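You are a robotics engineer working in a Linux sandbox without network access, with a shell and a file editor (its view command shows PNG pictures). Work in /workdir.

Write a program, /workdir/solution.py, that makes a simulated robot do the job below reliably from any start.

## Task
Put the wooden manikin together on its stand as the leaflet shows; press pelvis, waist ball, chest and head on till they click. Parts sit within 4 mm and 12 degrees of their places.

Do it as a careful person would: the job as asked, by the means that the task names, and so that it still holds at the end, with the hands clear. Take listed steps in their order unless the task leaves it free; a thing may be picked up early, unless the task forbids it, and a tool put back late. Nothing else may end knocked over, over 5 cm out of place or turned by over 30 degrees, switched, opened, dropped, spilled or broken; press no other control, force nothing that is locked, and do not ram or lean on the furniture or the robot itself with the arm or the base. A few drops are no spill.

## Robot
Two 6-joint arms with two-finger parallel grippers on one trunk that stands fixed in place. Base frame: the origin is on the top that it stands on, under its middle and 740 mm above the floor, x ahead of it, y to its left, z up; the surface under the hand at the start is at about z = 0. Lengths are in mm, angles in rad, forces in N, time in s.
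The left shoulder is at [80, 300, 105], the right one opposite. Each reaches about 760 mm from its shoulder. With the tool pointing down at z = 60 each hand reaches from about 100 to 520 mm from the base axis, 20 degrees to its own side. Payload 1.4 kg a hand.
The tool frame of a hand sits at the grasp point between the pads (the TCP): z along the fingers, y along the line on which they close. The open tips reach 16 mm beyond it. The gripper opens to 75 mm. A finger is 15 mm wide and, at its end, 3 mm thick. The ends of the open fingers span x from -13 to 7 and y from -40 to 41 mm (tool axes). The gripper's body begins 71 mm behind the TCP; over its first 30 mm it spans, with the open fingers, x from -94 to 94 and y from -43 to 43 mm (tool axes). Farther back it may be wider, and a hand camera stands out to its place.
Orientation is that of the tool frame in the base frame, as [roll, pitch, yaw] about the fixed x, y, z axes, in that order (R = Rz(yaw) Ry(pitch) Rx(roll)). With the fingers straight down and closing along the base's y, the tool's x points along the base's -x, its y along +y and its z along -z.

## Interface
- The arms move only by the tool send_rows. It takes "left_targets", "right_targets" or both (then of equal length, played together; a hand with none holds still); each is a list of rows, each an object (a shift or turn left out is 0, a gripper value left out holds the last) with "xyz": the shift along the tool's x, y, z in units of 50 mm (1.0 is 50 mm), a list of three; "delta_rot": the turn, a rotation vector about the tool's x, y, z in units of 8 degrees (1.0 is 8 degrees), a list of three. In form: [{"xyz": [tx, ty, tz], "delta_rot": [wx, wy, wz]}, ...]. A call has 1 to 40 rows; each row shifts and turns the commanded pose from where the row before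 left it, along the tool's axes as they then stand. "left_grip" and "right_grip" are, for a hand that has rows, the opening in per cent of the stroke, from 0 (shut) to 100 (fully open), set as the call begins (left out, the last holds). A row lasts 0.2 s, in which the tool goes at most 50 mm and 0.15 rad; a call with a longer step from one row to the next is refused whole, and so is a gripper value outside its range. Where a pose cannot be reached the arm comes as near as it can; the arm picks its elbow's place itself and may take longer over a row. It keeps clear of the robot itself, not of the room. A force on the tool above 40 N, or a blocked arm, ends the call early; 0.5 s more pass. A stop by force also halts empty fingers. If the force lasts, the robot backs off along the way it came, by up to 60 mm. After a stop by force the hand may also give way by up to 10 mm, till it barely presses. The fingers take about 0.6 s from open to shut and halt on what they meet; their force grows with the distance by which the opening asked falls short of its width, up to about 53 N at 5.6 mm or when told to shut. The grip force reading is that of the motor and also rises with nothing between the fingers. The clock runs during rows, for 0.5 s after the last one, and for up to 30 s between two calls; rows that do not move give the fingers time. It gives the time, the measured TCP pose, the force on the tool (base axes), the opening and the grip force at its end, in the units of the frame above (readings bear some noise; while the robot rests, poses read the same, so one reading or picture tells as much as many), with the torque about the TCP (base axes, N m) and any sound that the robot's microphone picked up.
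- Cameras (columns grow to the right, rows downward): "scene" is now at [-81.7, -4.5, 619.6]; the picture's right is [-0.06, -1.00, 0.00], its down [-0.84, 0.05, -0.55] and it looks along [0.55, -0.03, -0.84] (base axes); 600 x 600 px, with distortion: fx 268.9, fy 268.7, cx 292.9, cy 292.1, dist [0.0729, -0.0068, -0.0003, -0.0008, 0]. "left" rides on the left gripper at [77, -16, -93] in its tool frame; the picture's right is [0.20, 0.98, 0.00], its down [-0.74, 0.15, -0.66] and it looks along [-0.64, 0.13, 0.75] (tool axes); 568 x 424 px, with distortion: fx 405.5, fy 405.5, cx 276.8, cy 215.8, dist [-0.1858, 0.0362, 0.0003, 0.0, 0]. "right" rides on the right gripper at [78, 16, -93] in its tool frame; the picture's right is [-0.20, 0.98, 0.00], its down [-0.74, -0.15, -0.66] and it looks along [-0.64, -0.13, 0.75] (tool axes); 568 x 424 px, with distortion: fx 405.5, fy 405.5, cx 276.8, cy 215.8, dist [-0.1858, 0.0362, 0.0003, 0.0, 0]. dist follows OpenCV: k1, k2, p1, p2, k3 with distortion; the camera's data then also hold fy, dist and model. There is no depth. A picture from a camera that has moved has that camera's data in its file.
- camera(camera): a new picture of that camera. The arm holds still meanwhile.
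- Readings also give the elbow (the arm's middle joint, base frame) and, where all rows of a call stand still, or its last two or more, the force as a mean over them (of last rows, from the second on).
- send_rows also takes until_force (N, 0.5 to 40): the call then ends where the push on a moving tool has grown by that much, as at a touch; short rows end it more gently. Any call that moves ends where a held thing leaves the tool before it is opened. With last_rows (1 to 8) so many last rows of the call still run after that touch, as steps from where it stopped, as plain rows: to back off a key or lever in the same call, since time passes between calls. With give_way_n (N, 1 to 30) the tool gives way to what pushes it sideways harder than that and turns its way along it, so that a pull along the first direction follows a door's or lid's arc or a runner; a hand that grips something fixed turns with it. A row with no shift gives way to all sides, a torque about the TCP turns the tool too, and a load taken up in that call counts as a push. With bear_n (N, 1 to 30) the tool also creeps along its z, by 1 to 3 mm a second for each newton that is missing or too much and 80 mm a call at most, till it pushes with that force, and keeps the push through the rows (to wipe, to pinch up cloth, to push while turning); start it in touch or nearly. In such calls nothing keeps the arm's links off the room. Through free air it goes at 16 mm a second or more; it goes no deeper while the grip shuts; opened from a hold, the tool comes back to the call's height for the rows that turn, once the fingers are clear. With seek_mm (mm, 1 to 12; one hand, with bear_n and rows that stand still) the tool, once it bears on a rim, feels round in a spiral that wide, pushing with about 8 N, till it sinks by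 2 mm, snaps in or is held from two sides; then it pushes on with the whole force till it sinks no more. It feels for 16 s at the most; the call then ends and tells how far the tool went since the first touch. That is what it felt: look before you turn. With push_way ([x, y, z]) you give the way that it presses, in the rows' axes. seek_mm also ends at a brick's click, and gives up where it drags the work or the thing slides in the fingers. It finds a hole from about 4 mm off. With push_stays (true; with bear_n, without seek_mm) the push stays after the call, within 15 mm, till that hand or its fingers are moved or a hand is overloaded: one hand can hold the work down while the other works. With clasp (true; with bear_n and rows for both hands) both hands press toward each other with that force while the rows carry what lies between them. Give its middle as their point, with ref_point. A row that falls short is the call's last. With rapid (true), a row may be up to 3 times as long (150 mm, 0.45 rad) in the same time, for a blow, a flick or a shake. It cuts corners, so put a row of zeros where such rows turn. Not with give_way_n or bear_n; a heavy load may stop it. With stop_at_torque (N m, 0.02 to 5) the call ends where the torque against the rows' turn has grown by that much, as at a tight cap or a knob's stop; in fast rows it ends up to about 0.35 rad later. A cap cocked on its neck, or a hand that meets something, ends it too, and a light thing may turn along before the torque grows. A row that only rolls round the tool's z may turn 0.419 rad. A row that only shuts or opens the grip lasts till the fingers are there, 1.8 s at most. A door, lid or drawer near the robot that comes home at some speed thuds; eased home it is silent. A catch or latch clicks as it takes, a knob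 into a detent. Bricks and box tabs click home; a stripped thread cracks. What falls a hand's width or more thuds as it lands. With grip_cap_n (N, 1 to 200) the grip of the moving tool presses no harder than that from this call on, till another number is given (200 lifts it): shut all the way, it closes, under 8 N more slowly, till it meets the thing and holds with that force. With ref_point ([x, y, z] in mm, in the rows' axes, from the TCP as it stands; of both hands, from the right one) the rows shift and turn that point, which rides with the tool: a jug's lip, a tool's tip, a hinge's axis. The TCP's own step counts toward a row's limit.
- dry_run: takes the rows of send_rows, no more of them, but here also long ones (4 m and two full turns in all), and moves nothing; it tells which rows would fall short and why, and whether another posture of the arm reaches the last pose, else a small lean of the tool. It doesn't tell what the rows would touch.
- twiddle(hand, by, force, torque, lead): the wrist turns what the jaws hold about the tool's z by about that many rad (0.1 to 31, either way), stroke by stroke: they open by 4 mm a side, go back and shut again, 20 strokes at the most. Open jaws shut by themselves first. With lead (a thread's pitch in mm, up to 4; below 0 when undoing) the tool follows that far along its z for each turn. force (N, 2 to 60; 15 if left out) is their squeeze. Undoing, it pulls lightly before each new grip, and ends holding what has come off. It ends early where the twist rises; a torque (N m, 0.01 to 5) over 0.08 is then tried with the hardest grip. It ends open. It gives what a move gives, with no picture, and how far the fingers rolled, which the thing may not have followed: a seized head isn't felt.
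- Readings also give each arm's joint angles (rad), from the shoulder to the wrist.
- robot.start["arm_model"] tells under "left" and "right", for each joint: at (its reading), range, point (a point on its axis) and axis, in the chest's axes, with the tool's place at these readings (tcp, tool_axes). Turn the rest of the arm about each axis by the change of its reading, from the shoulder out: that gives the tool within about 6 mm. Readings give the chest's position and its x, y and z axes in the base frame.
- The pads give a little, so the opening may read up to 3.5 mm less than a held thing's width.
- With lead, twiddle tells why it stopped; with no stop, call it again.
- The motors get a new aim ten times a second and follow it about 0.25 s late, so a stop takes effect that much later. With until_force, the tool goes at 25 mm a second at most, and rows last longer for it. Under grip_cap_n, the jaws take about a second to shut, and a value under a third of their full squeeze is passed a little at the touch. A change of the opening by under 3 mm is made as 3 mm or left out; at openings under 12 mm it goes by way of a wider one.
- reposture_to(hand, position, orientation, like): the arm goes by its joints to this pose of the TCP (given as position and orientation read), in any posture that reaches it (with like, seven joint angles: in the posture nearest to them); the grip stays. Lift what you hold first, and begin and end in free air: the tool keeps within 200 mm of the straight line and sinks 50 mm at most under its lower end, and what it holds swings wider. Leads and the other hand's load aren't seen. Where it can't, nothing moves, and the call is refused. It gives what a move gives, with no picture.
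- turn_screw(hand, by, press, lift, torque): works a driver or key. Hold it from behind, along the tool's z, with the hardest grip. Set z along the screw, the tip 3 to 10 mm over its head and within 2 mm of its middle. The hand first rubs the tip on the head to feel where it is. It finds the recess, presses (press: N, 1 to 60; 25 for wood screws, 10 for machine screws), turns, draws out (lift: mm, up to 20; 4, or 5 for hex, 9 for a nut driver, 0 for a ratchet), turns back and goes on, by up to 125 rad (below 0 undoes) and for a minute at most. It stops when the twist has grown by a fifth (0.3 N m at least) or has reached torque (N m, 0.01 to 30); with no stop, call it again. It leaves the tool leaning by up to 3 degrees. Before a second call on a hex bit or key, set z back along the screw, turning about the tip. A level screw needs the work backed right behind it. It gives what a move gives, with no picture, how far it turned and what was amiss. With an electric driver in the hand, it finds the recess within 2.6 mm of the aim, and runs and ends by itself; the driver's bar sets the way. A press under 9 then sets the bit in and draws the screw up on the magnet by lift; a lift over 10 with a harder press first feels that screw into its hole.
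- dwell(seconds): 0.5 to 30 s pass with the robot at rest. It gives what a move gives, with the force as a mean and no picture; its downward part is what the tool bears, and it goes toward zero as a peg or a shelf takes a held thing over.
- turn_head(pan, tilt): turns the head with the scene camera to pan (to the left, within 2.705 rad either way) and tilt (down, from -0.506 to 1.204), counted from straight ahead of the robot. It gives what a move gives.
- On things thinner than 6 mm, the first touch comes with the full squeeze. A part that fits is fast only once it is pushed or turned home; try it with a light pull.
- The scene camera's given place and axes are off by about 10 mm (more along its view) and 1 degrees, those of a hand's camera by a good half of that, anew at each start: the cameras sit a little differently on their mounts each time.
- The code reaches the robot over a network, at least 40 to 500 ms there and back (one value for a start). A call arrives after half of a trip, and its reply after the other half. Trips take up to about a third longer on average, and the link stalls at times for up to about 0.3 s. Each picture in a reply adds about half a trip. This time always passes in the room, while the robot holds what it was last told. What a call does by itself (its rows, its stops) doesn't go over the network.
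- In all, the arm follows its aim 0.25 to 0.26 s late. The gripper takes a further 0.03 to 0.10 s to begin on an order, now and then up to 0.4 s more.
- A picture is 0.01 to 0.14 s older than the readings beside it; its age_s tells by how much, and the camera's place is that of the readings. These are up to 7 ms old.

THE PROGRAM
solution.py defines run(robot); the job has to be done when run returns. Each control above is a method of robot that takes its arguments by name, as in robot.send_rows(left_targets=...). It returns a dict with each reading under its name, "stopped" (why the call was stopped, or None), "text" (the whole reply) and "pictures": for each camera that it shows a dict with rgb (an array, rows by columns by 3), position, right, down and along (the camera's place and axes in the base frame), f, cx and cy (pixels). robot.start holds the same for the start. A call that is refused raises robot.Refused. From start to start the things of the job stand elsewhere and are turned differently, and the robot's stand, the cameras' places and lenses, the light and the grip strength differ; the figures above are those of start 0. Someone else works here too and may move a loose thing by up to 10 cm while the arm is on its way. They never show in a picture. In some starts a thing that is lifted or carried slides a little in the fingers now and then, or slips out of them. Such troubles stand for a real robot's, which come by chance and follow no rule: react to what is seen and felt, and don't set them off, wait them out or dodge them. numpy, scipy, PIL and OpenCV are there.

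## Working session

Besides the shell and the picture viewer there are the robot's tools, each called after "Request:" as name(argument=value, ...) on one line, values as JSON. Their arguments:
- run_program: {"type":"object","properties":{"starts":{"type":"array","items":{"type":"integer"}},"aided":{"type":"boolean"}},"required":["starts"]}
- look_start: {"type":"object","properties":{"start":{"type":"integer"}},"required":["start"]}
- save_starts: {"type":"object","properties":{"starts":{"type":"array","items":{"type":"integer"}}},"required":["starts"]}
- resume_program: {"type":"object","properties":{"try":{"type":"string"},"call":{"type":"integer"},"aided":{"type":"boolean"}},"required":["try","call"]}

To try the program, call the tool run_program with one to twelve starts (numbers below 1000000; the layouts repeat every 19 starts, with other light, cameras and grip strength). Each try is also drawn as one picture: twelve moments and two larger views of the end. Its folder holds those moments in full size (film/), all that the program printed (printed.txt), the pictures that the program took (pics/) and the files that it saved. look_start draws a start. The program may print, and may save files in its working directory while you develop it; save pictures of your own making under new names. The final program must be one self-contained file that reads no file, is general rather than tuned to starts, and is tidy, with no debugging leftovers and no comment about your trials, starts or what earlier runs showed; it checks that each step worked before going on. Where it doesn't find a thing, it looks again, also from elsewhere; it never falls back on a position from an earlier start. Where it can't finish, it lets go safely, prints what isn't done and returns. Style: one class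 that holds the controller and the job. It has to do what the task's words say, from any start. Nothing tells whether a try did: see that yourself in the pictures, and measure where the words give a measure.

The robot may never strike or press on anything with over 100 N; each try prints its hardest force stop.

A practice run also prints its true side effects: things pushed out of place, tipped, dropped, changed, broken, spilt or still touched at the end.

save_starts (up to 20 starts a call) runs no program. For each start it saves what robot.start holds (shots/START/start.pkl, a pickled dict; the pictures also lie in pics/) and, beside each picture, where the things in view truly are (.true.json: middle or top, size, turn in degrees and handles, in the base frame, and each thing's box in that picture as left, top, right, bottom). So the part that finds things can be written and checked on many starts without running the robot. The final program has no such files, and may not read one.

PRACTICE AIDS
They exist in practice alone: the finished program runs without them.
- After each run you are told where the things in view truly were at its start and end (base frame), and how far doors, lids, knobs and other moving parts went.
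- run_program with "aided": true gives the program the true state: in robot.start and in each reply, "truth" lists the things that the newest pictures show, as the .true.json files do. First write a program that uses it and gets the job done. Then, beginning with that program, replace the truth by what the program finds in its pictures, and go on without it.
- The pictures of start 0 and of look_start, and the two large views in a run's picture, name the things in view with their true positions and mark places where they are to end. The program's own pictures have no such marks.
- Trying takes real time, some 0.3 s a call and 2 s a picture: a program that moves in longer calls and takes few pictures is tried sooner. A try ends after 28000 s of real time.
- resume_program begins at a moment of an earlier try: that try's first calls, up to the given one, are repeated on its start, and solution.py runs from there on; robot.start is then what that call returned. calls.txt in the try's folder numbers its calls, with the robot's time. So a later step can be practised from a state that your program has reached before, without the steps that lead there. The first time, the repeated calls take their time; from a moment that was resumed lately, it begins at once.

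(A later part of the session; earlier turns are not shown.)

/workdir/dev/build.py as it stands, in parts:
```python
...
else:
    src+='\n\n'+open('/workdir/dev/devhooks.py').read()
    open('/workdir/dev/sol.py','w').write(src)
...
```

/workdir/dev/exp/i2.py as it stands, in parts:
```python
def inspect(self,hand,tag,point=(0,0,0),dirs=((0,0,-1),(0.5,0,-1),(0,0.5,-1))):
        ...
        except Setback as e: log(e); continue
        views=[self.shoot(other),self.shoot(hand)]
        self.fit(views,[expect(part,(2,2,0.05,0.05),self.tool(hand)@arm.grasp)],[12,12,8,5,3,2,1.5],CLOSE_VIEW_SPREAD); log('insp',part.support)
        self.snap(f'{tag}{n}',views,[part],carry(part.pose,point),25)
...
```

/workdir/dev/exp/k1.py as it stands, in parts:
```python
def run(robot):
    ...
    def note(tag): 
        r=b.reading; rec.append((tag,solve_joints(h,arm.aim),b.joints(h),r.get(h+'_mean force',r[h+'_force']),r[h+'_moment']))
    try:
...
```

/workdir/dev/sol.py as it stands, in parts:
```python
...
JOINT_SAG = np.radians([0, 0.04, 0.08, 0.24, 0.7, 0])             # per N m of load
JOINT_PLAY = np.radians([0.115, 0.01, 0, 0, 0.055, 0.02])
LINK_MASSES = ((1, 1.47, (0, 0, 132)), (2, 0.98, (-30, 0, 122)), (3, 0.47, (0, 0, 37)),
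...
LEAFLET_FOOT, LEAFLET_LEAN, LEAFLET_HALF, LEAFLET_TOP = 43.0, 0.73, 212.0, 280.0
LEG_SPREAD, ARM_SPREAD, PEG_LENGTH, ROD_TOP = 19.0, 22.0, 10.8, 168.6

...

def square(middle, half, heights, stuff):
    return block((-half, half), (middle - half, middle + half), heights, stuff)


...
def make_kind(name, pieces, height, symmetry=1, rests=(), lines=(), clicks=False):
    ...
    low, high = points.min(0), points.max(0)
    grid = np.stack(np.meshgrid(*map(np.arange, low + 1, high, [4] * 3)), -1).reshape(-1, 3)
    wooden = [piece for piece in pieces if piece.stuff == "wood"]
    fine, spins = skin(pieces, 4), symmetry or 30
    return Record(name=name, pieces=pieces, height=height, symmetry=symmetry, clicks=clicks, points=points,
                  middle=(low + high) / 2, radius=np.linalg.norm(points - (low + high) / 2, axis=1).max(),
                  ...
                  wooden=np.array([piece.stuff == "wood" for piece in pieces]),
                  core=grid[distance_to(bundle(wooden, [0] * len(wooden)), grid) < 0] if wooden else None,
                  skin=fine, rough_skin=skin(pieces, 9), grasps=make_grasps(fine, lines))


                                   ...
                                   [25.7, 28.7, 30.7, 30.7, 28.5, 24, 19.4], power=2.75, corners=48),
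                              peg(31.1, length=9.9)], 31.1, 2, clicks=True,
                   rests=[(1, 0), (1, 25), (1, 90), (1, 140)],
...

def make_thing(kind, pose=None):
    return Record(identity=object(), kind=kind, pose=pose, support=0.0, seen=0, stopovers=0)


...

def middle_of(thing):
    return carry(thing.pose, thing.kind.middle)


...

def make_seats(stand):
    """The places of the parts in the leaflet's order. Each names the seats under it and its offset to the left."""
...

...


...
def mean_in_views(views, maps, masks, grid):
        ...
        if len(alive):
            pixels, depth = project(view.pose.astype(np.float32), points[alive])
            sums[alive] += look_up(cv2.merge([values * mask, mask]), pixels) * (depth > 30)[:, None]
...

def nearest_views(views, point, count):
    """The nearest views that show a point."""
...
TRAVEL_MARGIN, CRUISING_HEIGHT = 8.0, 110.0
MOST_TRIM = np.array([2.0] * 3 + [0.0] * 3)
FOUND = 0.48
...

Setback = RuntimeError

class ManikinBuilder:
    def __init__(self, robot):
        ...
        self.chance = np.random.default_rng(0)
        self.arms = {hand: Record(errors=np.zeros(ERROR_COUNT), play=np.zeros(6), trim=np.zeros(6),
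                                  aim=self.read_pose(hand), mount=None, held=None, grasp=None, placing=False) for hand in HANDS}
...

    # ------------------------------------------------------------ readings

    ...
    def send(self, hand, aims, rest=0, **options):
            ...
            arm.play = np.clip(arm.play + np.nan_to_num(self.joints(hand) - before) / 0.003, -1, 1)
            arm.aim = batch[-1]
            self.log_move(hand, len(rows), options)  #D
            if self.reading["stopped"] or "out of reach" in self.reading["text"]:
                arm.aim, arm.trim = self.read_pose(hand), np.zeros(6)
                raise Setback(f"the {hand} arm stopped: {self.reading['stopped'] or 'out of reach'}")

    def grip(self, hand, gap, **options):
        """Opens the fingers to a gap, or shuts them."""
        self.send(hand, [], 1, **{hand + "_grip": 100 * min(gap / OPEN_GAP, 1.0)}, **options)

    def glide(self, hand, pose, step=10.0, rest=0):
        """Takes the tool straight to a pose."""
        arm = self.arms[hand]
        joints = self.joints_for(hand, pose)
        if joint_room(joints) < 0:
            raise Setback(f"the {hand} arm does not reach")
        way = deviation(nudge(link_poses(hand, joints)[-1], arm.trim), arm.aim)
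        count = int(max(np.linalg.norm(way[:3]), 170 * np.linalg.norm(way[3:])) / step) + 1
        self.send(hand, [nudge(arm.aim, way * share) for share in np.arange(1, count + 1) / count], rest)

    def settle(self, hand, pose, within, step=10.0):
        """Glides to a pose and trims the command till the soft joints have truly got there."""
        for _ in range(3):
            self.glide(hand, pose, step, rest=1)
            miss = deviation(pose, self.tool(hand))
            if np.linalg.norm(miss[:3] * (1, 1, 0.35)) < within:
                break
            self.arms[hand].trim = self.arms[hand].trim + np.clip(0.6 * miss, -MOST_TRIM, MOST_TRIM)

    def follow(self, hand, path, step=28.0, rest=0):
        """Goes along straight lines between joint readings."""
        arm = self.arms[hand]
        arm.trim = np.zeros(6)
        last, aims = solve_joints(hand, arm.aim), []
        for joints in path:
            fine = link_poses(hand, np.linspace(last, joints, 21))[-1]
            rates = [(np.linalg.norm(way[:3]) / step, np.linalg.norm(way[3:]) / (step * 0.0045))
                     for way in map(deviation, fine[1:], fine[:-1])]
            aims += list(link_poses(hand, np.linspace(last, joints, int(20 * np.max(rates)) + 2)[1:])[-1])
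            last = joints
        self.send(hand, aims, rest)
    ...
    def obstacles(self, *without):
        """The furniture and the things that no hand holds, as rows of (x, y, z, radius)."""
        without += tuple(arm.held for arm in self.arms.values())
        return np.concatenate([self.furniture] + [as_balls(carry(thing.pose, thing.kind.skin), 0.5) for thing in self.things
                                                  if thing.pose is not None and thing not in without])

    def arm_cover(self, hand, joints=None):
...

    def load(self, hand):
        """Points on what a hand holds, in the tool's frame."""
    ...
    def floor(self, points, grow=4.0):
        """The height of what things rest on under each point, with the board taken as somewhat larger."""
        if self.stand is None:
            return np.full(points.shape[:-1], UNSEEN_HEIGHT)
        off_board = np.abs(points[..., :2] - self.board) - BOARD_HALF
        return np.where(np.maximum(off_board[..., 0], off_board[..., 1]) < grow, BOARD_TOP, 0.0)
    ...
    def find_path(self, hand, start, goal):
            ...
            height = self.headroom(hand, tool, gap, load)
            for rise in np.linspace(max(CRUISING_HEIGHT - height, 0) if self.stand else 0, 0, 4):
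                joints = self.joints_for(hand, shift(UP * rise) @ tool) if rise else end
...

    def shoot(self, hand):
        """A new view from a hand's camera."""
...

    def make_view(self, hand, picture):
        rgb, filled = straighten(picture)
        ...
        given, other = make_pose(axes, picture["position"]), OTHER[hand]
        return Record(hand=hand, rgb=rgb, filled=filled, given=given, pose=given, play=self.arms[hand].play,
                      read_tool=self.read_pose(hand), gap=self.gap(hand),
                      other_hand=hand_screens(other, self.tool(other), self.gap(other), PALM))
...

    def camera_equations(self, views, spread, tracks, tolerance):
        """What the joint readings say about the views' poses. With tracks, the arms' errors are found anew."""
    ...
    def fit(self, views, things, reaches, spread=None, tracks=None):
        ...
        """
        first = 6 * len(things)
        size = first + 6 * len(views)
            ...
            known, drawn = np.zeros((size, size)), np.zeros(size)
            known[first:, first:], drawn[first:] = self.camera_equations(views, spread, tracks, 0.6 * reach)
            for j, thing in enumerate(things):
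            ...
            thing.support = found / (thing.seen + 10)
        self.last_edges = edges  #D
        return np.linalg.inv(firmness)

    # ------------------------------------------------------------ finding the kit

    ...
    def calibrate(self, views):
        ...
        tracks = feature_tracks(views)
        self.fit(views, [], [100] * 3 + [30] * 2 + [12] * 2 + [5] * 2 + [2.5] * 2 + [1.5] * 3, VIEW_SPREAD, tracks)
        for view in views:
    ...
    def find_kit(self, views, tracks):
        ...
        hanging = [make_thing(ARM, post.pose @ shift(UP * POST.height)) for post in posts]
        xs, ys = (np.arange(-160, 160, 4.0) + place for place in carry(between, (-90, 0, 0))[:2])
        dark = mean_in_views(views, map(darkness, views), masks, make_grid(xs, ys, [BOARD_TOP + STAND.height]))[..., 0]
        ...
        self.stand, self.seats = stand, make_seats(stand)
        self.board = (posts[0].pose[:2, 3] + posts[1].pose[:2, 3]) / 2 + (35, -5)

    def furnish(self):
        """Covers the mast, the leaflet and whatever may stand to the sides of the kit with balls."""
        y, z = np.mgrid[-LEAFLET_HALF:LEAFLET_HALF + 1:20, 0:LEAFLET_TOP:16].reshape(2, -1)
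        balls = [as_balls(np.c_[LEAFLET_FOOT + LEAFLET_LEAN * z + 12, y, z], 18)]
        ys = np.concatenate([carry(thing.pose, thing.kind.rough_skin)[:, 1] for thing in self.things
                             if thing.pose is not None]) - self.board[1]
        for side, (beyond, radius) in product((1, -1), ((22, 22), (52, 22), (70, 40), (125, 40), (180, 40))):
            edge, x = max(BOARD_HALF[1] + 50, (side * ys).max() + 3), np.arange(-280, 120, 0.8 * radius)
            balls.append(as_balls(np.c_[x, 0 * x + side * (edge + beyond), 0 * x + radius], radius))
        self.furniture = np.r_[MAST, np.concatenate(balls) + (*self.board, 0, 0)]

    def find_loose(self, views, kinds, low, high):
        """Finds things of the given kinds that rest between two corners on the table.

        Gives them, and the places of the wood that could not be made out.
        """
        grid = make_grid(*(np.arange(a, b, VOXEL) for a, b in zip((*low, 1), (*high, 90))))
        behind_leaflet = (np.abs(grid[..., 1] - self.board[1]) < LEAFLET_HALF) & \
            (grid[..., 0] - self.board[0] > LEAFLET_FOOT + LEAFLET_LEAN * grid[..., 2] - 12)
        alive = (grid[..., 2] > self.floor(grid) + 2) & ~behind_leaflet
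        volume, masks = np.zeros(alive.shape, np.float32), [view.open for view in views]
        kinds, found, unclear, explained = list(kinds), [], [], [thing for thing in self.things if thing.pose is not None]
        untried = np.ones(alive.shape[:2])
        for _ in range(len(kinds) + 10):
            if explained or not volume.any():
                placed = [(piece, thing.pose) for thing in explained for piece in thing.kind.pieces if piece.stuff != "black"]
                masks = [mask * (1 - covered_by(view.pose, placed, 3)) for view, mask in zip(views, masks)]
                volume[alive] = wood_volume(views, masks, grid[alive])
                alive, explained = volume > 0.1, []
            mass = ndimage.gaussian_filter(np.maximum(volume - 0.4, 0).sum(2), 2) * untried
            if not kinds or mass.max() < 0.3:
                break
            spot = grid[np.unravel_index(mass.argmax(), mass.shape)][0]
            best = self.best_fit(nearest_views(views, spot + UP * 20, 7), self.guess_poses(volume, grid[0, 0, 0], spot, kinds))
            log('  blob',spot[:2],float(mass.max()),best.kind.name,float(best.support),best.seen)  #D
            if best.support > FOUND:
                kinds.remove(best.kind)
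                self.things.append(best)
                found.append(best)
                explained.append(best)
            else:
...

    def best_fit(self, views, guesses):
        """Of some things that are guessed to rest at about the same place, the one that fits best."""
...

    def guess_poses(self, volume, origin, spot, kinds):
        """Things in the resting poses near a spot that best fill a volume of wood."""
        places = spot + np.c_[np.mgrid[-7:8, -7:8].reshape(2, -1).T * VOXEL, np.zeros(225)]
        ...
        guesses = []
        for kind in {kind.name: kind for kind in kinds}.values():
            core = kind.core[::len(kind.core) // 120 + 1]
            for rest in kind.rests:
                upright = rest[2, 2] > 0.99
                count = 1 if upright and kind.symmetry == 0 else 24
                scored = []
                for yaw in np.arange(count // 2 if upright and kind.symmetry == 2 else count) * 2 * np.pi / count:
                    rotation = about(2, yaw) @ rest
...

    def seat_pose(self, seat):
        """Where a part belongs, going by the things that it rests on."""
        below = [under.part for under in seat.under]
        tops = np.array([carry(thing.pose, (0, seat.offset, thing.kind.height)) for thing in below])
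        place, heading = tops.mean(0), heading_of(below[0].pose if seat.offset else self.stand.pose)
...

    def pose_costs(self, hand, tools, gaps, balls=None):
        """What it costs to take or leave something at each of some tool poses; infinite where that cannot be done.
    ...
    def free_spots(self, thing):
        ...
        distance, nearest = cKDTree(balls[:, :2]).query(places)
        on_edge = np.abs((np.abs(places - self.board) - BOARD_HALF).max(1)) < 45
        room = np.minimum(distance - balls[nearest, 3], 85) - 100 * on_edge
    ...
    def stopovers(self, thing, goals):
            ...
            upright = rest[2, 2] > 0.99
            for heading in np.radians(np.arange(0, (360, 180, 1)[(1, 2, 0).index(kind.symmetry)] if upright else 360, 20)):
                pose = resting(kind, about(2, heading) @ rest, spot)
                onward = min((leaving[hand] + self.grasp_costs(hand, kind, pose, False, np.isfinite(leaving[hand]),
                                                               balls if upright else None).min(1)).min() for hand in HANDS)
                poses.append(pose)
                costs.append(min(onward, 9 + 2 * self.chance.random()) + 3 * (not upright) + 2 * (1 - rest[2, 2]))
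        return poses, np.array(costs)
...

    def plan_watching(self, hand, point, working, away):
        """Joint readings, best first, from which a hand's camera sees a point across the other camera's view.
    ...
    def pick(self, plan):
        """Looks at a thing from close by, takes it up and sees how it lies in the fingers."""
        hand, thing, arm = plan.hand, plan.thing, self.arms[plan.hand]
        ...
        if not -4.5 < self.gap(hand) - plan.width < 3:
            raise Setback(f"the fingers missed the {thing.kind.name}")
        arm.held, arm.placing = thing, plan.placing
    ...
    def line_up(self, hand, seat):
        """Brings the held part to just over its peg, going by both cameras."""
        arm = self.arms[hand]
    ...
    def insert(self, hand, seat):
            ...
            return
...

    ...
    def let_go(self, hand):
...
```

View /workdir/tmp/a.png

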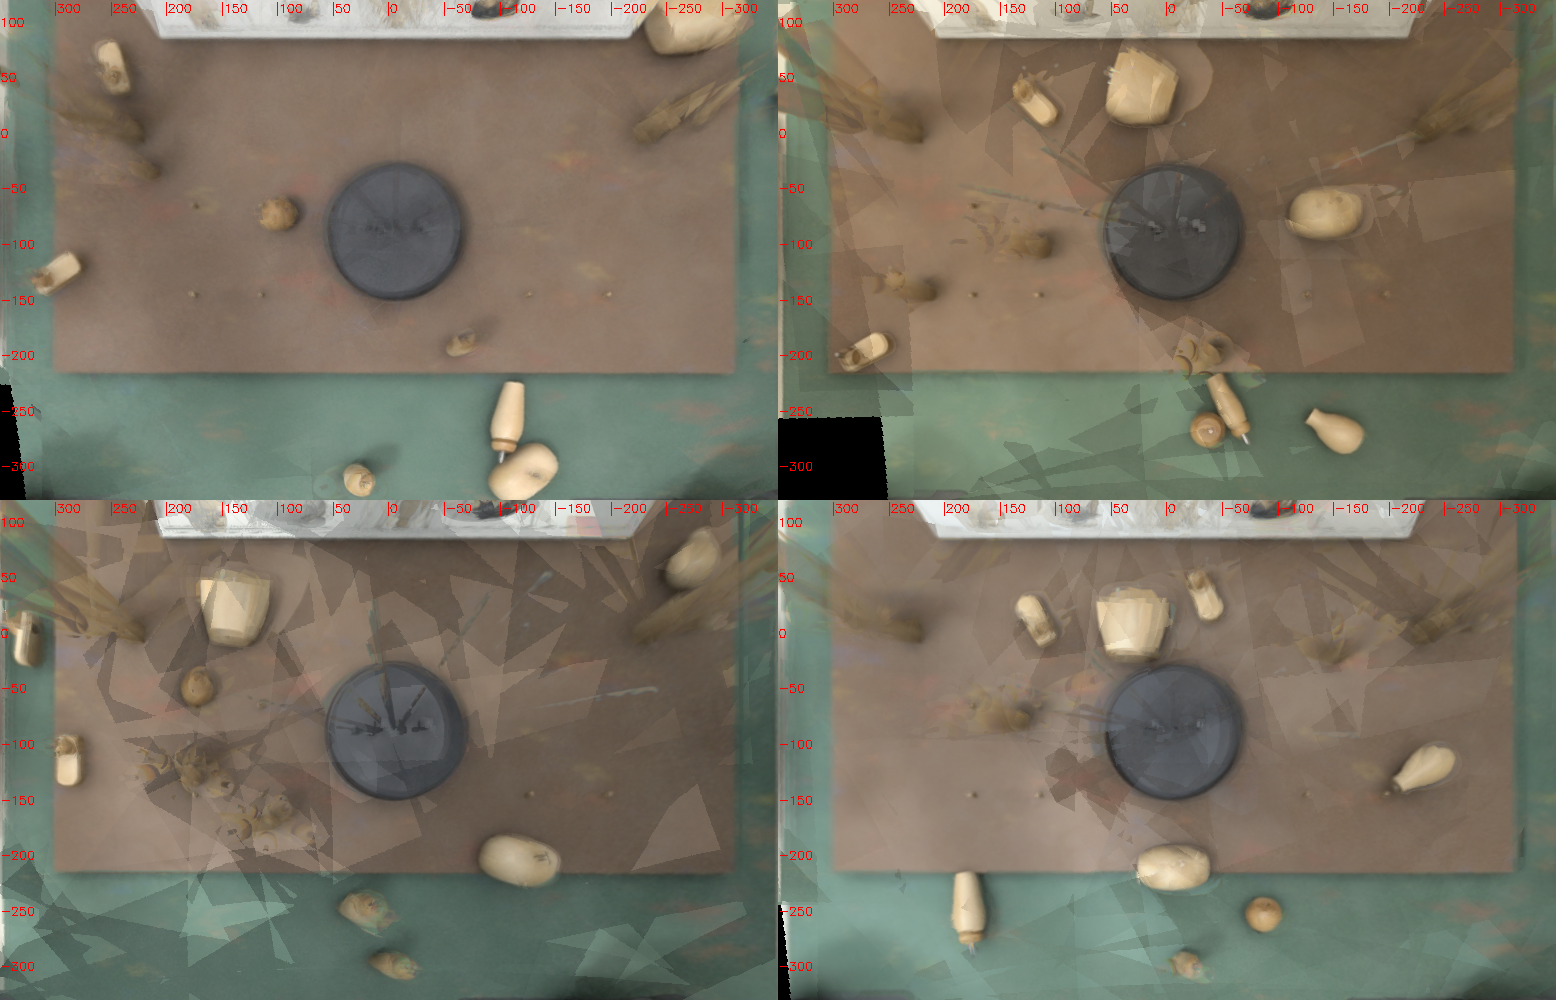

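```bash
cd /workdir/dev; cp -r src ../tmp/src_bak2; python3 - <<'E'
def sub(p,a,b,n=1):
    s=open(p).read(); assert a in s,(p,a); open(p,'w').write(s.replace(a,b) if n==0 else s.replace(a,b,n))
def between(p,a,b,new):
    s=open(p).read(); i=s.index(a); j=s.index(b,i) if b else len(s); open(p,'w').write(s[:i]+new+s[j:])
# ---- arm
sub('src/10_arm.py','JOINT_PLAY =','JOINT_STIFFNESS = np.array([80, 80, 80, 10, 10, 10]) * 1e3       # N mm per rad\nJOINT_PLAY =')
# ---- kinds
K='src/25_kinds.py'
sub(K,'LEG_SPREAD, ARM_SPREAD','BOARD_PINS = np.array([(-100, 178), (-100, 118), (-180, 178), (-180, 118), (-180, -122), (-180, -193)])\nLEG_SPREAD, ARM_SPREAD')
sub(K,'''def square(middle''','''def hole(middle, radius):
    return loft([(-0.1, radius), (-0.02, radius)], "hole", (0, middle, 0), corners=12)


def square(middle''')
sub(K,'peg(31.1, length=9.9)]','peg(31.1, length=9.9), hole(0, 2.2), hole(LEG_SPREAD, 3), hole(-LEG_SPREAD, 3)]')
sub(K,'''    grid = np.stack(np.meshgrid(*map(np.arange, low + 1, high, [4] * 3)), -1).reshape(-1, 3)
    wooden = [piece for piece in pieces if piece.stuff == "wood"]
    fine, spins = skin(pieces, 4), symmetry or 30
''','''    fine, spins, core = skin(pieces, 4), symmetry or 30, None
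    if rests:
        core = np.stack(np.meshgrid(*map(np.arange, low + 1, high, [4] * 3)), -1).reshape(-1, 3)
        core = core[distance_to(bundle(pieces, [0] * len(pieces)), core) < 0]
''')
sub(K,'''                  core=grid[distance_to(bundle(wooden, [0] * len(wooden)), grid) < 0] if wooden else None,
                  skin=fine,''','''                  core=core, skin=fine,''')
between(K,'def make_thing','def middle_of','''def joined(kind, other, pose):
    """The kind that a thing becomes when another is fixed to it at a pose."""
    more = [solid(carry(pose, piece.points), piece.stuff) for piece in other.pieces if piece.middle[2] > 0 or piece.stuff != "hole"]
    return make_kind(kind.name, kind.pieces + more, kind.height)


def make_thing(kind, pose=None):
    """A thing in the room. Its pose is None while it is not known where it is."""
    return Record(identity=object(), kind=kind, pose=pose, support=0.0, seen=0, stopovers=0)


def expect(thing, spreads, pose=None, frame=None):
    """Says where the next fit expects a thing, with the spreads of its place (x and y, z) and turn (tilt, yaw).

    The spreads hold at the thing's origin in the base axes, or else in the given frame.
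    """
    flat, height, tilt, yaw = spreads
    thing.pose = thing.prior = thing.pose if pose is None else pose
    frame = shift(thing.pose[:3, 3]) if frame is None else frame
    change = np.kron(np.eye(2), frame[:3, :3].T)
    change[:3, 3:] = frame[:3, :3].T @ cross_matrix(thing.pose[:3, 3] - frame[:3, 3])
    thing.firmness = change.T / np.array([flat, flat, height, tilt, tilt, yaw]) ** 2 @ change
    return thing


def upright(pose, height):
    return make_pose(about(2, heading_of(pose)), (*pose[:2, 3], height))


''')
between(K,'def make_seats',None,'''def make_seats():
    """The parts' seats in the leaflet's order. A seat's pose, in the stand's frame, is None till it is filled."""
    def seat(name, kind, under, offset=0.0, lead=PEG_LENGTH):
        return Record(name=name, kind=kind, under=under, offset=offset, lead=lead, pose=None)

    base = Record(kind=STAND, pose=np.eye(4))
    feet = [seat(hand + " foot", FOOT, base, SIDE[hand] * LEG_SPREAD, 8.0) for hand in HANDS]
    shins = [seat(hand + " shin", SHIN, foot) for hand, foot in zip(HANDS, feet)]
    thighs = [seat(hand + " thigh", THIGH, shin) for hand, shin in zip(HANDS, shins)]
    pelvis = seat("pelvis", PELVIS, thighs[0])
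    waist = seat("waist ball", WAIST, pelvis)
    chest = seat("chest", CHEST, waist)
    arms = [seat(hand + " arm", ARM, chest, SIDE[hand] * ARM_SPREAD) for hand in HANDS]
    return [*feet, *shins, *thighs, pelvis, waist, chest, *arms, seat("head", HEAD, chest)]


def seat_on_stand(seat):
    """Where a part belongs in the stand's frame, going by the part that it rests on. The pelvis goes by the rod."""
    pose = seat.under.pose @ shift((0, seat.offset, seat.under.kind.height))
    if seat.kind is PELVIS:
        return shift(UP * pose[2, 3])
    if seat.offset:
        return pose @ make_pose(about(2, np.pi * (seat.kind is ARM and seat.offset < 0)))
    return pose @ make_pose(about(2, -heading_of(pose)))
''')
# ---- core
C='src/50_core.py'
between(C,'MOST_TRIM =','Setback =','''FOUND, STILL_THERE, CERTAIN = 0.48, 0.33, 0.62                    # shares of a thing's outline
# How far a view may be from where the joint readings put it.
FIXED_VIEW, SURVEY_VIEW, LOOSE_VIEW = np.repeat([(0.05, 0.0002), (0.25, 0.0008), (1.2, 0.004)], 3, axis=1)
KIT_LOW, KIT_HIGH = np.array([40.0, -540.0]), np.array([620.0, 440.0])
GRIP_FORCE, PRESS_FORCES = 30.0, (4, 7, 10, 13, 16, 20, 24, 28, 32)
PICK_SPARE, PLACE_SPARE = 15.0, 7.0                              # how much wider than a part the fingers open
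STANDOFF, LIFT, HOVER = 40.0, 30.0, 3.5
DETOUR_COST, MOST_MOVES = 1.5, 90

''')
between(C,'        self.arms = {hand','    # ------------------------------------------------------------ readings','''        self.arms = {hand: Record(errors=np.zeros(ERROR_COUNT), play=np.zeros(6), trim=np.zeros(3), aim=self.read_pose(hand),
                                  mount=None, held=None, grasp=None, width=0.0, placing=False) for hand in HANDS}
        self.things, self.seats, self.furniture = [], make_seats(), MAST
        self.figure = None                  # the stand with the parts that are on it
        self.clues = []                     # places at which to look for missing things
        self.clicked = False

''')
sub(C,'''            arm.aim = batch[-1]
''','''            arm.aim = batch[-1]
            self.clicked |= any(sound in str(self.reading.get("heard")) for sound in ("snap", "click"))
''')
sub(C,'arm.aim, arm.trim = self.read_pose(hand), np.zeros(6)','arm.aim, arm.trim = self.read_pose(hand), np.zeros(3)')
between(C,'    def grip(self','    def follow','''    def grip(self, hand, gap, **options):
        """Opens the fingers to a gap, or shuts them."""
        gap = min(gap, OPEN_GAP)
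        if not gap or abs(gap - self.gap(hand)) > 2.5:
            self.send(hand, [], 1, **{hand + "_grip": float(100 * gap / OPEN_GAP)}, **options)

    def glide(self, hand, pose, step=10.0, rest=0):
        """Takes the tool straight to a pose."""
        arm = self.arms[hand]
        joints = self.joints_for(hand, pose)
        if joint_room(joints) < 0:
            raise Setback(f"the {hand} arm does not reach")
        way = deviation(shift(arm.trim) @ link_poses(hand, joints)[-1], arm.aim)
        count = int(max(np.linalg.norm(way[:3]), 170 * np.linalg.norm(way[3:])) / step) + 1
        self.send(hand, [nudge(arm.aim, way * share) for share in np.arange(1, count + 1) / count], rest)

    def settle(self, hand, pose, within, step=10.0):
        """Glides to a pose and trims the command till the soft joints have truly got there."""
        for _ in range(3):
            self.glide(hand, pose, step, rest=1)
            miss = deviation(pose, self.tool(hand))[:3]
            if np.linalg.norm(miss * (1, 1, 0.45)) < within:
                break
            self.arms[hand].trim = self.arms[hand].trim + np.clip(0.7 * miss, -3, 3)

    def ease(self, hand, way, stir=0.0):
        """Shifts the command slowly. With a radius to stir by it circles on the way, so that what touches slides."""
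        count = max(int(np.linalg.norm(way) / 1.2) + 1, int(4 * stir))
        shares = np.arange(1, count + 1) / count
        circles = about(2, np.arange(count) * 1.3 + self.chance.uniform(0, 7))[..., 0]
        ways = np.outer(shares, way) + circles * stir * np.sqrt(np.sin(np.pi * shares).clip(0))[:, None]
        self.send(hand, shift(ways) @ self.arms[hand].aim, 1)

''')
sub(C,'''        arm.trim = np.zeros(6)
''','''        arm.trim = np.zeros(3)
''')
sub(C,'if self.stand is None:','if self.figure is None:'); sub(C,'if self.stand else 0','if self.figure else 0')
# ---- seeing
S='src/60_seeing.py'
between(S,'    def shoot','    def make_view','''    def shoot(self, hand, spread=FIXED_VIEW):
        """A new view from a hand's camera."""
        for holder, arm in self.arms.items():
            if arm.held:
                arm.held.pose = self.tool(holder) @ arm.grasp
        view = self.make_view(hand, self.robot.camera(camera=hand)["pictures"][hand], spread)
        if self.arms[hand].mount is not None:
            view.pose = view.prior = self.expected_camera(view)[0]
            self.develop(view)
        return view

''')
sub(S,'def make_view(self, hand, picture):','def make_view(self, hand, picture, spread):')
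sub(S,'''given=given, pose=given, play=self.arms[hand].play,
                      read_tool''','''given=given, pose=given, prior=given, spread=spread,
                      play=self.arms[hand].play, read_tool''')
between(S,'    def camera_equations','        first = 6 * len(things)','''    def camera_equations(self, views, tracks, tolerance):
        """What the joint readings say about the views' poses. With tracks, the arms' errors are found anew."""
        if tracks is None:
            weight = np.concatenate([view.spread for view in views]) ** -2.0
            return np.diag(weight), -weight * np.concatenate([deviation(view.pose, view.prior) for view in views])
        expected = [self.expected_camera(view) for view in views]
        change = np.concatenate([np.kron([view.hand == hand for hand in HANDS], by_errors)
                                 for view, (_, by_errors) in zip(views, expected)])
        off = np.concatenate([deviation(view.pose, pose) for view, (pose, _) in zip(views, expected)])
        off += change @ np.concatenate([self.arms[hand].errors for hand in HANDS])
        gain = np.tile(ERROR_SPREAD, 2)[:, None] ** 2 * change.T
        weight = np.linalg.inv(np.diag(np.tile(SURVEY_VIEW, len(views)) ** 2) + change @ gain)
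        for hand, errors in zip(HANDS, (gain @ weight @ off).reshape(2, -1)):
            self.arms[hand].errors = errors
        firmness, pull, miss = track_equations(np.array([view.pose for view in views]), tracks, tolerance)
        self.last_cal = miss, off @ weight @ off / len(off)  #D
        return firmness + weight, -pull - weight @ off

    def fit(self, views, things, reaches, tracks=None):
        """Moves things and views from where they are expected till the outlines lie on the pictures' edges.

        There is a round for each reach (in pixels). Afterwards a thing's support tells what share of its
        outline was found.
        """
        for moving in [*things, *views]:
            moving.pose = moving.prior
''')
sub(S,'self.camera_equations(views, spread, tracks, 0.6 * reach)','self.camera_equations(views, tracks, 0.6 * reach)')
between(S,'        self.last_edges = edges','    # ------------------------------------------------------------ finding the kit','''        for view in views if tracks else ():
            view.prior = view.pose

    def refit(self, views, things, guesses):
        """Fits things with the first of them starting from each of some poses in turn, and keeps the best outcome."""
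        outcomes = []
        for guess in guesses:
            things[0].prior = guess
            self.fit(views, things, [10, 6, 4, 2.5, 1.5, 1.5])
            outcomes.append((things[0].support + 0.03 * (not outcomes), [vars(each).copy() for each in things + views]))
            if things[0].support > CERTAIN:
                break
        if len(outcomes)>1: log('    guesses',np.array([o[0] for o in outcomes]))  #D
        for each, state in zip(things + views, max(outcomes, key=lambda outcome: outcome[0])[1]):
            vars(each).update(state)

    def recheck(self, views, thing):
        """Fits a resting thing anew, and counts it as missing if the views show that it is gone."""
        pose = thing.pose
        if pose[2, 2] > 0.997:
            pose = upright(pose, pose[2, 3])
        expect(thing, (1.8, 1.0, 0.015 if pose[2, 2] > 0.997 else 0.05, 0.1), pose)
        self.refit(views, [thing], [pose, *shift(about(2, np.arange(6) * np.pi / 3)[..., 0] * 7) @ pose])
        log('recheck',thing.kind.name,deviation(thing.pose,pose)*[1,1,1,57,57,57],thing.support,thing.seen); self.snap('re',views[:2],[thing])  #D
        if thing.seen < 25:
            thing.pose = pose
        elif thing.support < STILL_THERE:
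            self.lose(thing)

    def lose(self, thing):
        self.clues.insert(0, middle_of(thing) * (1, 1, 0))
        thing.pose = None

''')
sub(S,'[1.5] * 3, VIEW_SPREAD, tracks)','[1.5] * 3, tracks)')
between(S,'        xs, ys = (np.arange(-160, 160, 4.0)','    def furnish','''        stand = make_thing(STAND, make_pose(between[:3, :3], find_disc(views, carry(between, (-90, 0, 0)))))
        self.things = [stand, *posts, *hanging]
        self.fit(views, [expect(thing, (10, 10, 0.03, 0.05)) for thing in self.things], [12, 12, 8, 8, 5, 3, 2])
        log('kit',[(t.kind.name,t.pose[:3,3],round(t.support,2)) for t in self.things])  #D
        for thing in (stand, *posts):
            expect(thing, (20, 0.1, 0.001, 0.1), upright(thing.pose, BOARD_TOP))
        for thing in hanging:
            expect(thing, (20, 20, 0.1, 0.1))
        self.fit(views, self.things, [4, 3, 3, 2, 1.5, 1.5], tracks)
        log('kit',self.last_cal,[(t.kind.name,t.pose[:3,3],round(t.support,2)) for t in self.things])  #D
        for hand in HANDS: log(self.arms[hand].errors*np.r_[1,1,1,[57.3]*9,1,1,1,57.3,57.3])  #D
        if min(thing.support for thing in self.things) < STILL_THERE:
            raise Setback("the stand and the posts are not made out")
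        self.figure = stand
        self.board = (posts[0].pose[:2, 3] + posts[1].pose[:2, 3]) / 2 + (35, -5)
        self.board_axes = about(2, heading_of(between) if False else np.arctan2(*((posts[0].pose - posts[1].pose)[:2, 3] * (-1, 1))))

''')
sub(S,'about(2, heading_of(between) if False else np.arctan2(*((posts[0].pose - posts[1].pose)[:2, 3] * (-1, 1))))','about(2, np.arctan2(*((posts[0].pose - posts[1].pose)[:2, 3] * (-1, 1))))')
sub(S,'''        self.board = (posts[0].pose[:2, 3] + posts[1].pose[:2, 3]) / 2 + (35, -5)
        self.board_axes = about(2, np.arctan2(*((posts[0].pose - posts[1].pose)[:2, 3] * (-1, 1))))
''','''        left, right = (post.pose[:2, 3] for post in posts)
        self.board = make_pose(about(2, np.arctan2(*((left - right) * (-1, 1)))), (*(left + right) / 2, 0)) @ shift((35, -5, 0))
''')
between(S,'    def furnish','    def best_fit','''    def furnish(self):
        """Covers the mast, the leaflet, the board's pins and whatever may stand to the sides of the kit with balls."""
        y, z = np.mgrid[-LEAFLET_HALF:LEAFLET_HALF + 1:20, 0:LEAFLET_TOP:16].reshape(2, -1)
        balls = [as_balls(np.c_[LEAFLET_FOOT + LEAFLET_LEAN * z + 12, y, z], 18),
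                 as_balls(np.pad(BOARD_PINS, (0, 1))[:-1] + UP * (BOARD_TOP + 3), 2)]
        ys = np.concatenate([carry(inverse(self.board) @ thing.pose, thing.kind.rough_skin)[:, 1] for thing in self.things
                             if thing.pose is not None])
        for side, (beyond, radius) in product((1, -1), ((22, 22), (52, 22), (70, 40), (125, 40), (180, 40))):
            edge, x = max(BOARD_HALF[1] + 50, (side * ys).max() + 3), np.arange(-280, 120, 0.8 * radius)
            balls.append(as_balls(np.c_[x, 0 * x + side * (edge + beyond), 0 * x + radius], radius))
        balls = np.concatenate(balls)
        self.furniture = np.r_[MAST, np.c_[carry(self.board, balls[:, :3]), balls[:, 3]]]

    def missing(self):
        return [thing for thing in self.things if thing.pose is None]

    def find_loose(self, views, low, high):
        """Looks for the missing things between two corners on the table.

        Gives the places of the wood that could not be made out.
        """
        grid = make_grid(*(np.arange(a, b, VOXEL) for a, b in zip((*low, 1), (*high, 90))))
        x, y, z = np.moveaxis(carry(inverse(self.board).astype(np.float32), grid).astype(np.float32), -1, 0)
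        alive = (z > self.floor(grid[:, :, :1]) + 2) & ((np.abs(y) > LEAFLET_HALF) | (x < LEAFLET_FOOT + LEAFLET_LEAN * z - 12))
        volume, masks = np.zeros(alive.shape, np.float32), [view.open for view in views]
        unclear, explained = [], [thing for thing in self.things if thing.pose is not None]
        untried = np.ones(alive.shape[:2])
        while self.missing() and len(unclear) < 10:
            if explained:
                placed = [(piece, thing.pose) for thing in explained for piece in thing.kind.pieces if piece.stuff != "black"]
                masks = [mask * (1 - covered_by(view.prior, placed, 3)) for view, mask in zip(views, masks)]
                volume[alive] = wood_volume(views, masks, grid[alive])
                alive, explained = volume > 0.1, []
            mass = ndimage.gaussian_filter(np.maximum(volume - 0.4, 0).sum(2), 2) * untried
            if mass.max() < 0.3:
                break
            spot = grid[np.unravel_index(mass.argmax(), mass.shape)][0]
            best = self.best_fit(nearest_views(views, spot + UP * 20, 7), self.guess_poses(volume, grid[0, 0, 0], spot))
            log('  blob',spot[:2],float(mass.max()),best.kind.name,float(best.support),best.seen)  #D
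            if best.support > FOUND:
                explained = [next(thing for thing in self.missing() if thing.kind is best.kind)]
                explained[0].pose = best.pose
            else:
                untried *= np.linalg.norm(grid[:, :, 0] - spot, axis=-1) > 20
                unclear.append(spot)
        return unclear

    def search(self):
        """Takes new views round the next clue and looks in them for the missing things."""
        spot, views = self.clues.pop(0), []
        for _ in range(6):
            with suppress(Setback):
                hand, joints = self.plan_viewing(spot + UP * 20, views)
                self.travel(hand, joints, rest=3)
                views.append(self.shoot(hand, LOOSE_VIEW))
        log('search',spot,len(views)); self.keep_survey(views,f"search{_LOG['calls']}")  #D
        if len(views) < 3:
            return
        if self.figure.pose is None:
            return self.find_figure(views, spot)
        for thing in self.things:
            if thing.kind.rests and thing.pose is not None and np.linalg.norm(thing.pose[:3, 3] - spot) < 130 and not self.holder(thing):
                self.recheck(views, thing)
        unclear = self.find_loose(views, spot[:2] - 140, spot[:2] + 140)
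        self.clues[:0] = [place for place in unclear if np.linalg.norm(place - spot) > 50][:1]

    def find_figure(self, views, near):
        figure = expect(self.figure, (4, 0.5, 0.003, 0.15), shift(find_disc(views, near)))
        self.refit(views, [figure], figure.pose @ make_pose(about(2, np.radians([0, 15, -15, 30, -30, 50, -50, 70, -70]))))
        log('figure',figure.pose[:3,3],figure.support)  #D
        if figure.support < STILL_THERE:
            figure.pose = None

''')
sub(S,'def guess_poses(self, volume, origin, spot, kinds):\n        """Things in the resting poses near a spot that best fill a volume of wood."""','def guess_poses(self, volume, origin, spot):\n        """Things of the missing kinds in the resting poses near a spot that best fill a volume of wood."""')
sub(S,'for kind in {kind.name: kind for kind in kinds}.values():','for kind in {thing.kind.name: thing.kind for thing in self.missing()}.values():')
sub(S,'''                upright = rest[2, 2] > 0.99
                count = 1 if upright and''','''                stands = rest[2, 2] > 0.99
                count = 1 if stands and''')
sub(S,'count // 2 if upright and','count // 2 if stands and')
sub(C,'off_board = np.abs(points[..., :2] - self.board) - BOARD_HALF','off_board = np.abs((points[..., :2] - self.board[:2, 3]) @ self.board[:2, :2]) - BOARD_HALF')
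sub(C,'''    def load(self, hand):''','''    def holder(self, thing):
        return next((hand for hand, arm in self.arms.items() if arm.held is thing), None)

    def load(self, hand):''')
sub(C,'''        without += tuple(arm.held for arm in self.arms.values())
''','')
sub(C,'if thing.pose is not None and thing not in without])','if thing.pose is not None and thing not in without\n                                                  and not self.holder(thing)])')
E_='src/40_edges.py'
sub(E_,'project(view.pose.astype(np.float32), points[alive])','project(view.prior.astype(np.float32), points[alive])')
sub(E_,'def nearest_views','''def find_disc(views, near):
    """The place of the stand's dark disc near a point."""
    xs, ys = (np.arange(-160, 160, 4.0) + place for place in near[:2])
    grid = make_grid(xs, ys, [BOARD_TOP + STAND.height])
    dark = mean_in_views(views, map(darkness, views), [view.open for view in views], grid)[..., 0]
    radius = np.hypot(*np.mgrid[-18:19, -18:19]) * 4
    i, j = np.unravel_index(ndimage.correlate(dark, (radius < 58) - 1.0 * ((radius > 62) & (radius < 72))).argmax(), dark.shape)
    return np.array([xs[i], ys[j], BOARD_TOP])


def nearest_views''')
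# ---- planning
P='src/70_planning.py'
between(P,'    def seat_pose','    def pose_costs','''    def seat_pose(self, seat):
        return self.figure.pose @ seat_on_stand(seat)

''')
sub(P,'on_edge = np.abs((np.abs(places - self.board) - BOARD_HALF).max(1)) < 45','on_edge = self.floor(places, 45) != self.floor(places, -45)')
sub(P,'''            upright = rest[2, 2] > 0.99
''','''            stands = rest[2, 2] > 0.99
''')
sub(P,'if upright else 360','if stands else 360'); sub(P,'balls if upright else None','balls if stands else None'); sub(P,'3 * (not upright)','3 * (not stands)')
between(P,'    def plan_watching',None,'''    def camera_posts(self, hand, point, dips, distances, count):
        """Random joint readings at which a hand's camera looks at a point, with the camera's places."""
        heading, roll, nod, shake, dip, distance = self.chance.uniform(
            *zip((0, 2 * np.pi), (0, 2 * np.pi), (-0.33, 0.05), (-0.25, 0.25), dips, distances), (count, 6)).T
        rotations = about(2, heading) @ about(1, np.pi / 2 + dip) @ about(2, roll)
        eyes = point - rotations[..., 2] * distance[:, None]
        tools = make_pose(rotations @ about(0, nod) @ about(1, shake), eyes) @ inverse(self.mount(hand))
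        keep = np.nonzero(joint_room(solve_joints(hand, tools)) > 0.14)[0]
        keep = keep[self.headroom(hand, tools[keep], OPEN_GAP, self.load(hand)) > 20]
        return self.joints_for(hand, tools[keep]), eyes[keep]

    def best_posts(self, hand, point, joints, eyes, costs, balls, screens):
        """Of some posts for a camera, the cheap ones that have room and a clear sight of a point: their numbers and costs."""
        keep = costs.argsort()[:1500]
        keep = keep[self.clearance(hand, joints[keep], OPEN_GAP, balls, self.load(hand)) >= AMPLE_ROOM][:50] if len(keep) else keep
        screens = screens + [(piece, thing.pose, 2.0, thing) for thing in self.things for piece in thing.kind.pieces
                             if thing.pose is not None and not self.holder(thing)
                             and np.linalg.norm((carry(thing.pose, piece.middle) - point)[:2]) > 27]
        marks = point + np.array(list(product((-10, 10), (-14, 14), (-8, 2, 14))))
        for k in keep:
            own_hand = hand_screens(hand, self.links(hand, joints[k])[-1], OPEN_GAP)
            costs[k] += 5 * np.any([hidden_by(piece, carry(inverse(pose), eyes[k]), carry(inverse(pose), marks), margin)
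                                    for piece, pose, margin, _ in screens + own_hand], 0).mean()
        return keep[costs[keep].argsort()]

    def plan_watching(self, hand, point, working, dip):
        """Joint readings, best first, from which a hand's camera sees a point across the other camera's view.

        The other arm is to go through some joint readings.
        """
        joints, eyes = self.camera_posts(hand, point, (-0.25, 1.0), (170, 300), 40000)
        other, ways = OTHER[hand], unit(point - eyes)
        other_tool = self.links(other, working[0])[-1]
        other_way = unit(point - (other_tool @ self.mount(other))[:3, 3])
        costs = (3 * (ways @ other_way) ** 2 + 3 * (ways[:, 2] + dip) ** 2 + np.linalg.norm(point - eyes, axis=1) / 120
                 + joint_span(joints, self.joints(hand)) / 1500)
        balls = np.concatenate([self.obstacles(), *(self.arm_cover(other, stage) for stage in working)])
        keep = self.best_posts(hand, point, joints, eyes, costs, balls, hand_screens(other, other_tool, self.gap(other), PALM))
        log('watch',len(keep),costs[keep][:2],ways[keep[:1]],other_way)  #D
        return joints[keep]

    def plan_viewing(self, point, views):
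        """A hand and joint readings for one more view of a point from above, unlike the views that there are."""
        offers = []
        for hand in HANDS:
            joints, eyes = self.camera_posts(hand, point, (0.6, 1.45), (270, 380), 6000)
            costs = (joint_span(joints, self.joints(hand)) / 1200 + (self.arms[hand].held is not None)
                     + (1 - self.headroom(hand, self.links(hand, joints)[-1], OPEN_GAP) / CRUISING_HEIGHT).clip(0) * 5)
            for view in views:
                costs += 3 * np.exp(-(angle_between(eyes - point, view.pose[:3, 3] - point) / 0.5) ** 2)
            offers += [(costs[k], hand, joints[k]) for k in self.best_posts(hand, point, joints, eyes, costs, self.obstacles(), [])[:1]]
        if not offers:
            raise Setback("no camera gets a view")
        return min(offers, key=lambda offer: offer[0])[1:]
''')
E
cat > src/80_handling.py <<'E'

    # ------------------------------------------------------------ picking up and putting down

    def pick(self, plan):
        """Looks at a thing from close by, takes it up and sees how it lies in the fingers."""
        hand, thing, arm = plan.hand, plan.thing, self.arms[plan.hand]
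        before = thing.pose
        self.grip(hand, plan.width + PICK_SPARE)
        self.travel(hand, self.joints_for(hand, before @ plan.grasp @ shift(UP * -STANDOFF)), rest=3)
        self.recheck([self.shoot(hand)], thing)
        if thing.pose is None or np.linalg.norm(deviation(thing.pose, before)[:3]) > 5:
            return
        tool = nearest_spin(thing.kind, thing.pose, before) @ plan.grasp
        self.glide(hand, tool @ shift(UP * -STANDOFF / 2))
        self.settle(hand, tool, 1.6, step=6)
        self.grip(hand, 0, grip_cap_n=GRIP_FORCE)
        if not -4.5 < self.gap(hand) - plan.width < 3:
            self.grip(hand, plan.width + PICK_SPARE)
            self.glide(hand, tool @ shift(UP * -STANDOFF))
            self.lose(thing)
            raise Setback(f"the fingers missed the {thing.kind.name}")
        arm.held, arm.width, arm.placing = thing, self.gap(hand), plan.placing
        arm.grasp = inverse(self.tool(hand)) @ tool @ inverse(plan.grasp)
        arm.grasp[1, 3] = inverse(plan.grasp)[1, 3]
        self.glide(hand, shift(UP * LIFT) @ tool, step=6, rest=2)
        self.follow_load(hand, [self.shoot(hand)])

    def follow_load(self, hand, views, others=(), thorough=True):
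        """Finds how the held part lies in the fingers, in which it may have turned or slid."""
        arm, tool = self.arms[hand], self.tool(hand)
        pads = tool @ make_pose(about(0, np.pi / 2), UP * 5)
        part = expect(arm.held, (2, 1, 0.04, 0.12), tool @ arm.grasp, pads)
        turned = pads @ make_pose(about(2, [0, 0.17, -0.17, 0.35, -0.35])) @ inverse(pads) @ part.pose
        guesses = [*turned, *shift(np.outer([-5, -10], UP)) @ part.pose]
        self.refit(views, [part, *others], guesses if thorough else guesses[:1])
        log('  in hand',deviation(part.pose,tool@arm.grasp)*[1,1,1,57,57,57],part.support,part.seen,*[(t.support.round(2),t.seen,(deviation(t.pose,t.prior)*[1,1,1,57,57,57]).round(1)) for t in others]); self.snap('held',views,[part,*others],carry(part.pose,UP*8),None if part.kind is not ARM else 45)  #D
        if part.support > STILL_THERE:
            arm.grasp = inverse(tool) @ part.pose

    def let_go(self, hand):
        """Takes the push off, opens the fingers and draws the hand back."""
        arm, tool = self.arms[hand], self.tool(hand)
        part, arm.trim = arm.held, UP * arm.trim[2].clip(0, 4)
        self.glide(hand, tool, step=6)
        part.pose, arm.held = self.tool(hand) @ arm.grasp, None
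        self.grip(hand, max(self.gap(hand) + 1.5 + PLACE_SPARE, LEAST_GAP))
        self.glide(hand, shift(UP * 4) @ tool @ shift(UP * -STANDOFF), step=7, rest=2)

    def put_down(self, hand, pose):
        """Sets the held part down on the table and looks how it has come to rest."""
        arm = self.arms[hand]
        part = arm.held
        self.travel(hand, self.joints_for(hand, shift(UP * LIFT) @ pose @ inverse(arm.grasp)), rest=2)
        self.follow_load(hand, [self.shoot(hand)])
        self.settle(hand, shift(UP * 5) @ pose @ inverse(arm.grasp), 2.0, step=6)
        self.ease(hand, -UP * ((self.tool(hand) @ arm.grasp - pose)[2, 3] + 4))
        self.let_go(hand)
        part.pose, part.stopovers = make_pose(pose[:3, :3], (*part.pose[:2, 3], pose[2, 3])), part.stopovers + 1
        self.recheck([self.shoot(hand)], part)

    # ------------------------------------------------------------ fitting a part

    def both_views(self, hand):
        """A view from the working hand and one from the watching hand."""
        expect(self.figure, (1.5, 0.8, 0.004, 0.015), upright(self.figure.pose, BOARD_TOP))
        return [self.shoot(hand), self.shoot(OTHER[hand], LOOSE_VIEW)]

    def line_up(self, hand, seat):
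        """Brings the held part to just over its peg, going by both cameras."""
        arm = self.arms[hand]
        for attempt in range(5):
            self.follow_load(hand, self.both_views(hand), [self.figure], thorough=attempt < 2)
            if self.figure.support < STILL_THERE / 2:
                self.lose(self.figure)
                raise Setback("the stand is not where it was")
            pose = self.tool(hand) @ arm.grasp
            goal = shift(UP * (seat.lead + HOVER)) @ nearest_spin(seat.kind, self.seat_pose(seat), pose)
            miss = deviation(goal, pose)
            log('  miss',miss*[1,1,1,57,57,57])  #D
            if attempt and np.linalg.norm(miss * (1, 1, 0.3, 35, 35, 30)) < 1.5 + 0.2 * attempt:
                return
            self.settle(hand, goal @ inverse(arm.grasp), 1.0, step=4)

    def offset(self, hand, seat):
        """Where the held part is from its seat."""
        return (self.tool(hand) @ self.arms[hand].grasp - self.seat_pose(seat))[:3, 3]

    def feel_down(self, hand, seat):
        """Lowers the held part in steps that keep it over its seat, stirring where it sticks. Gives whether it went on."""
        offset, stalls = self.offset(hand, seat), 0
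        for _ in range(14):
            entered = offset[2] < seat.lead - 3
            if offset[2] < (2.5 if seat.kind.clicks else 1.0) or stalls > 3:
                break
            depth = max(offset[2] + 0.5, 3) if entered else 1.5 if stalls else 3.0
            self.ease(hand, np.r_[np.clip(-0.7 * offset[:2], -1.5, 1.5), -depth], 1.2 + 0.6 * stalls)
            before, offset = offset, self.offset(hand, seat)
            stalls = stalls + 1 if before[2] - offset[2] < 0.8 and offset[2] < seat.lead + 1 else 0
            log('  down',offset,stalls)  #D
        return offset[2] < seat.lead / 2

    def insert(self, hand, seat):
        """Lets the held part down over its peg, lifting it and lining it up anew as long as it stays on the tip."""
        for _ in range(6):
            self.line_up(hand, seat)
            above = self.arms[hand].aim
            if self.feel_down(hand, seat):
                self.follow_load(hand, self.both_views(hand), [self.figure])
                log('  seated',self.offset(hand, seat))  #D
                if self.offset(hand, seat)[2] < seat.lead / 2:
                    return
            self.ease(hand, deviation(shift(UP * 6) @ above, self.arms[hand].aim)[:3])
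        raise Setback(f"the {seat.name} does not go on")

    def press(self, hand, seat):
        """Pushes the held part straight down, harder and harder, till it clicks.

        The joints are springs, so each is commanded past its place by what its share of the push takes.
        """
        arm, start = self.arms[hand], self.offset(hand, seat)
        resting_joints, trim = solve_joints(hand, arm.aim), arm.trim
        ways, points = joint_axes(hand, self.links(hand, self.joints(hand)))
        give = np.cross(ways, self.seat_pose(seat)[:3, 3] - points) / JOINT_STIFFNESS[:, None]
        self.grip(hand, 0, grip_cap_n=200)
        for force in PRESS_FORCES:
            slip = self.offset(hand, seat) - start
            if self.clicked or np.linalg.norm(slip) > 9:
                break
            self.follow(hand, [resting_joints - give @ np.r_[0.5 * slip[:2], force]], step=6, rest=2)
            log('  press',force,self.offset(hand, seat),self.reading[hand+'_mean force'],self.clicked)  #D
        self.follow(hand, [resting_joints], step=12, rest=1)
        arm.trim = trim

    def fit_part(self, hand, seat, goal):
        """Puts the held part on its seat while the other hand's camera watches."""
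        arm, watcher = self.arms[hand], OTHER[hand]
        part, tool = arm.held, goal @ inverse(arm.grasp)
        stages = self.joints_for(hand, np.array([shift(UP * (seat.lead + 13)) @ tool, tool, tool @ shift(UP * -STANDOFF)]))
        self.grip(watcher, OPEN_GAP)
        posts = self.plan_watching(watcher, goal[:3, 3] + UP * seat.lead, stages, 0.3 if part.kind is ARM else 0.05)
        self.travel(hand, stages[0], rest=1)
        for joints in posts[:20:4]:
            path = self.find_path(watcher, self.joints(watcher), joints)
            if path:
                self.follow(watcher, path, rest=3)
                break
        self.clicked = False
        self.insert(hand, seat)
        if part.kind.clicks:
            self.press(hand, seat)
        self.let_go(hand)
        self.confirm(hand, seat, part)

    def confirm(self, hand, seat, part):
        """Looks whether a part that was let go sits on its seat. If so, it belongs to the figure from now on."""
        pose = nearest_spin(part.kind, self.seat_pose(seat), part.pose)
        views = self.both_views(hand)
        expect(part, (0.5, 1.0, 0.015, 0.1), pose)
        self.refit(views, [part, self.figure], shift(np.outer([0, 4, 8], UP)) @ pose)
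        part.pose = nearest_spin(part.kind, part.pose, self.seat_pose(seat))
        miss = deviation(part.pose, self.seat_pose(seat))
        log('LEFT',seat.name,miss*[1,1,1,57,57,57],part.support,part.seen,self.clicked); self.snap('left',views,[part,self.figure],carry(part.pose,UP*8),45)  #D
        if part.support < STILL_THERE and not self.clicked:
            self.lose(part)
        elif self.clicked if part.kind.clicks else np.linalg.norm(miss[:3]) < 2.5 and np.linalg.norm(miss[3:]) < 0.15:
            seat.pose = inverse(self.figure.pose) @ part.pose
            self.things.remove(part)
            self.figure.kind = joined(self.figure.kind, part.kind, seat.pose)
E
cat > src/90_job.py <<'E'

    # ------------------------------------------------------------ the job

    def look_round(self):
        """Raises both arms, calibrates them and finds the kit."""
        self.things = []
        for hand in HANDS:
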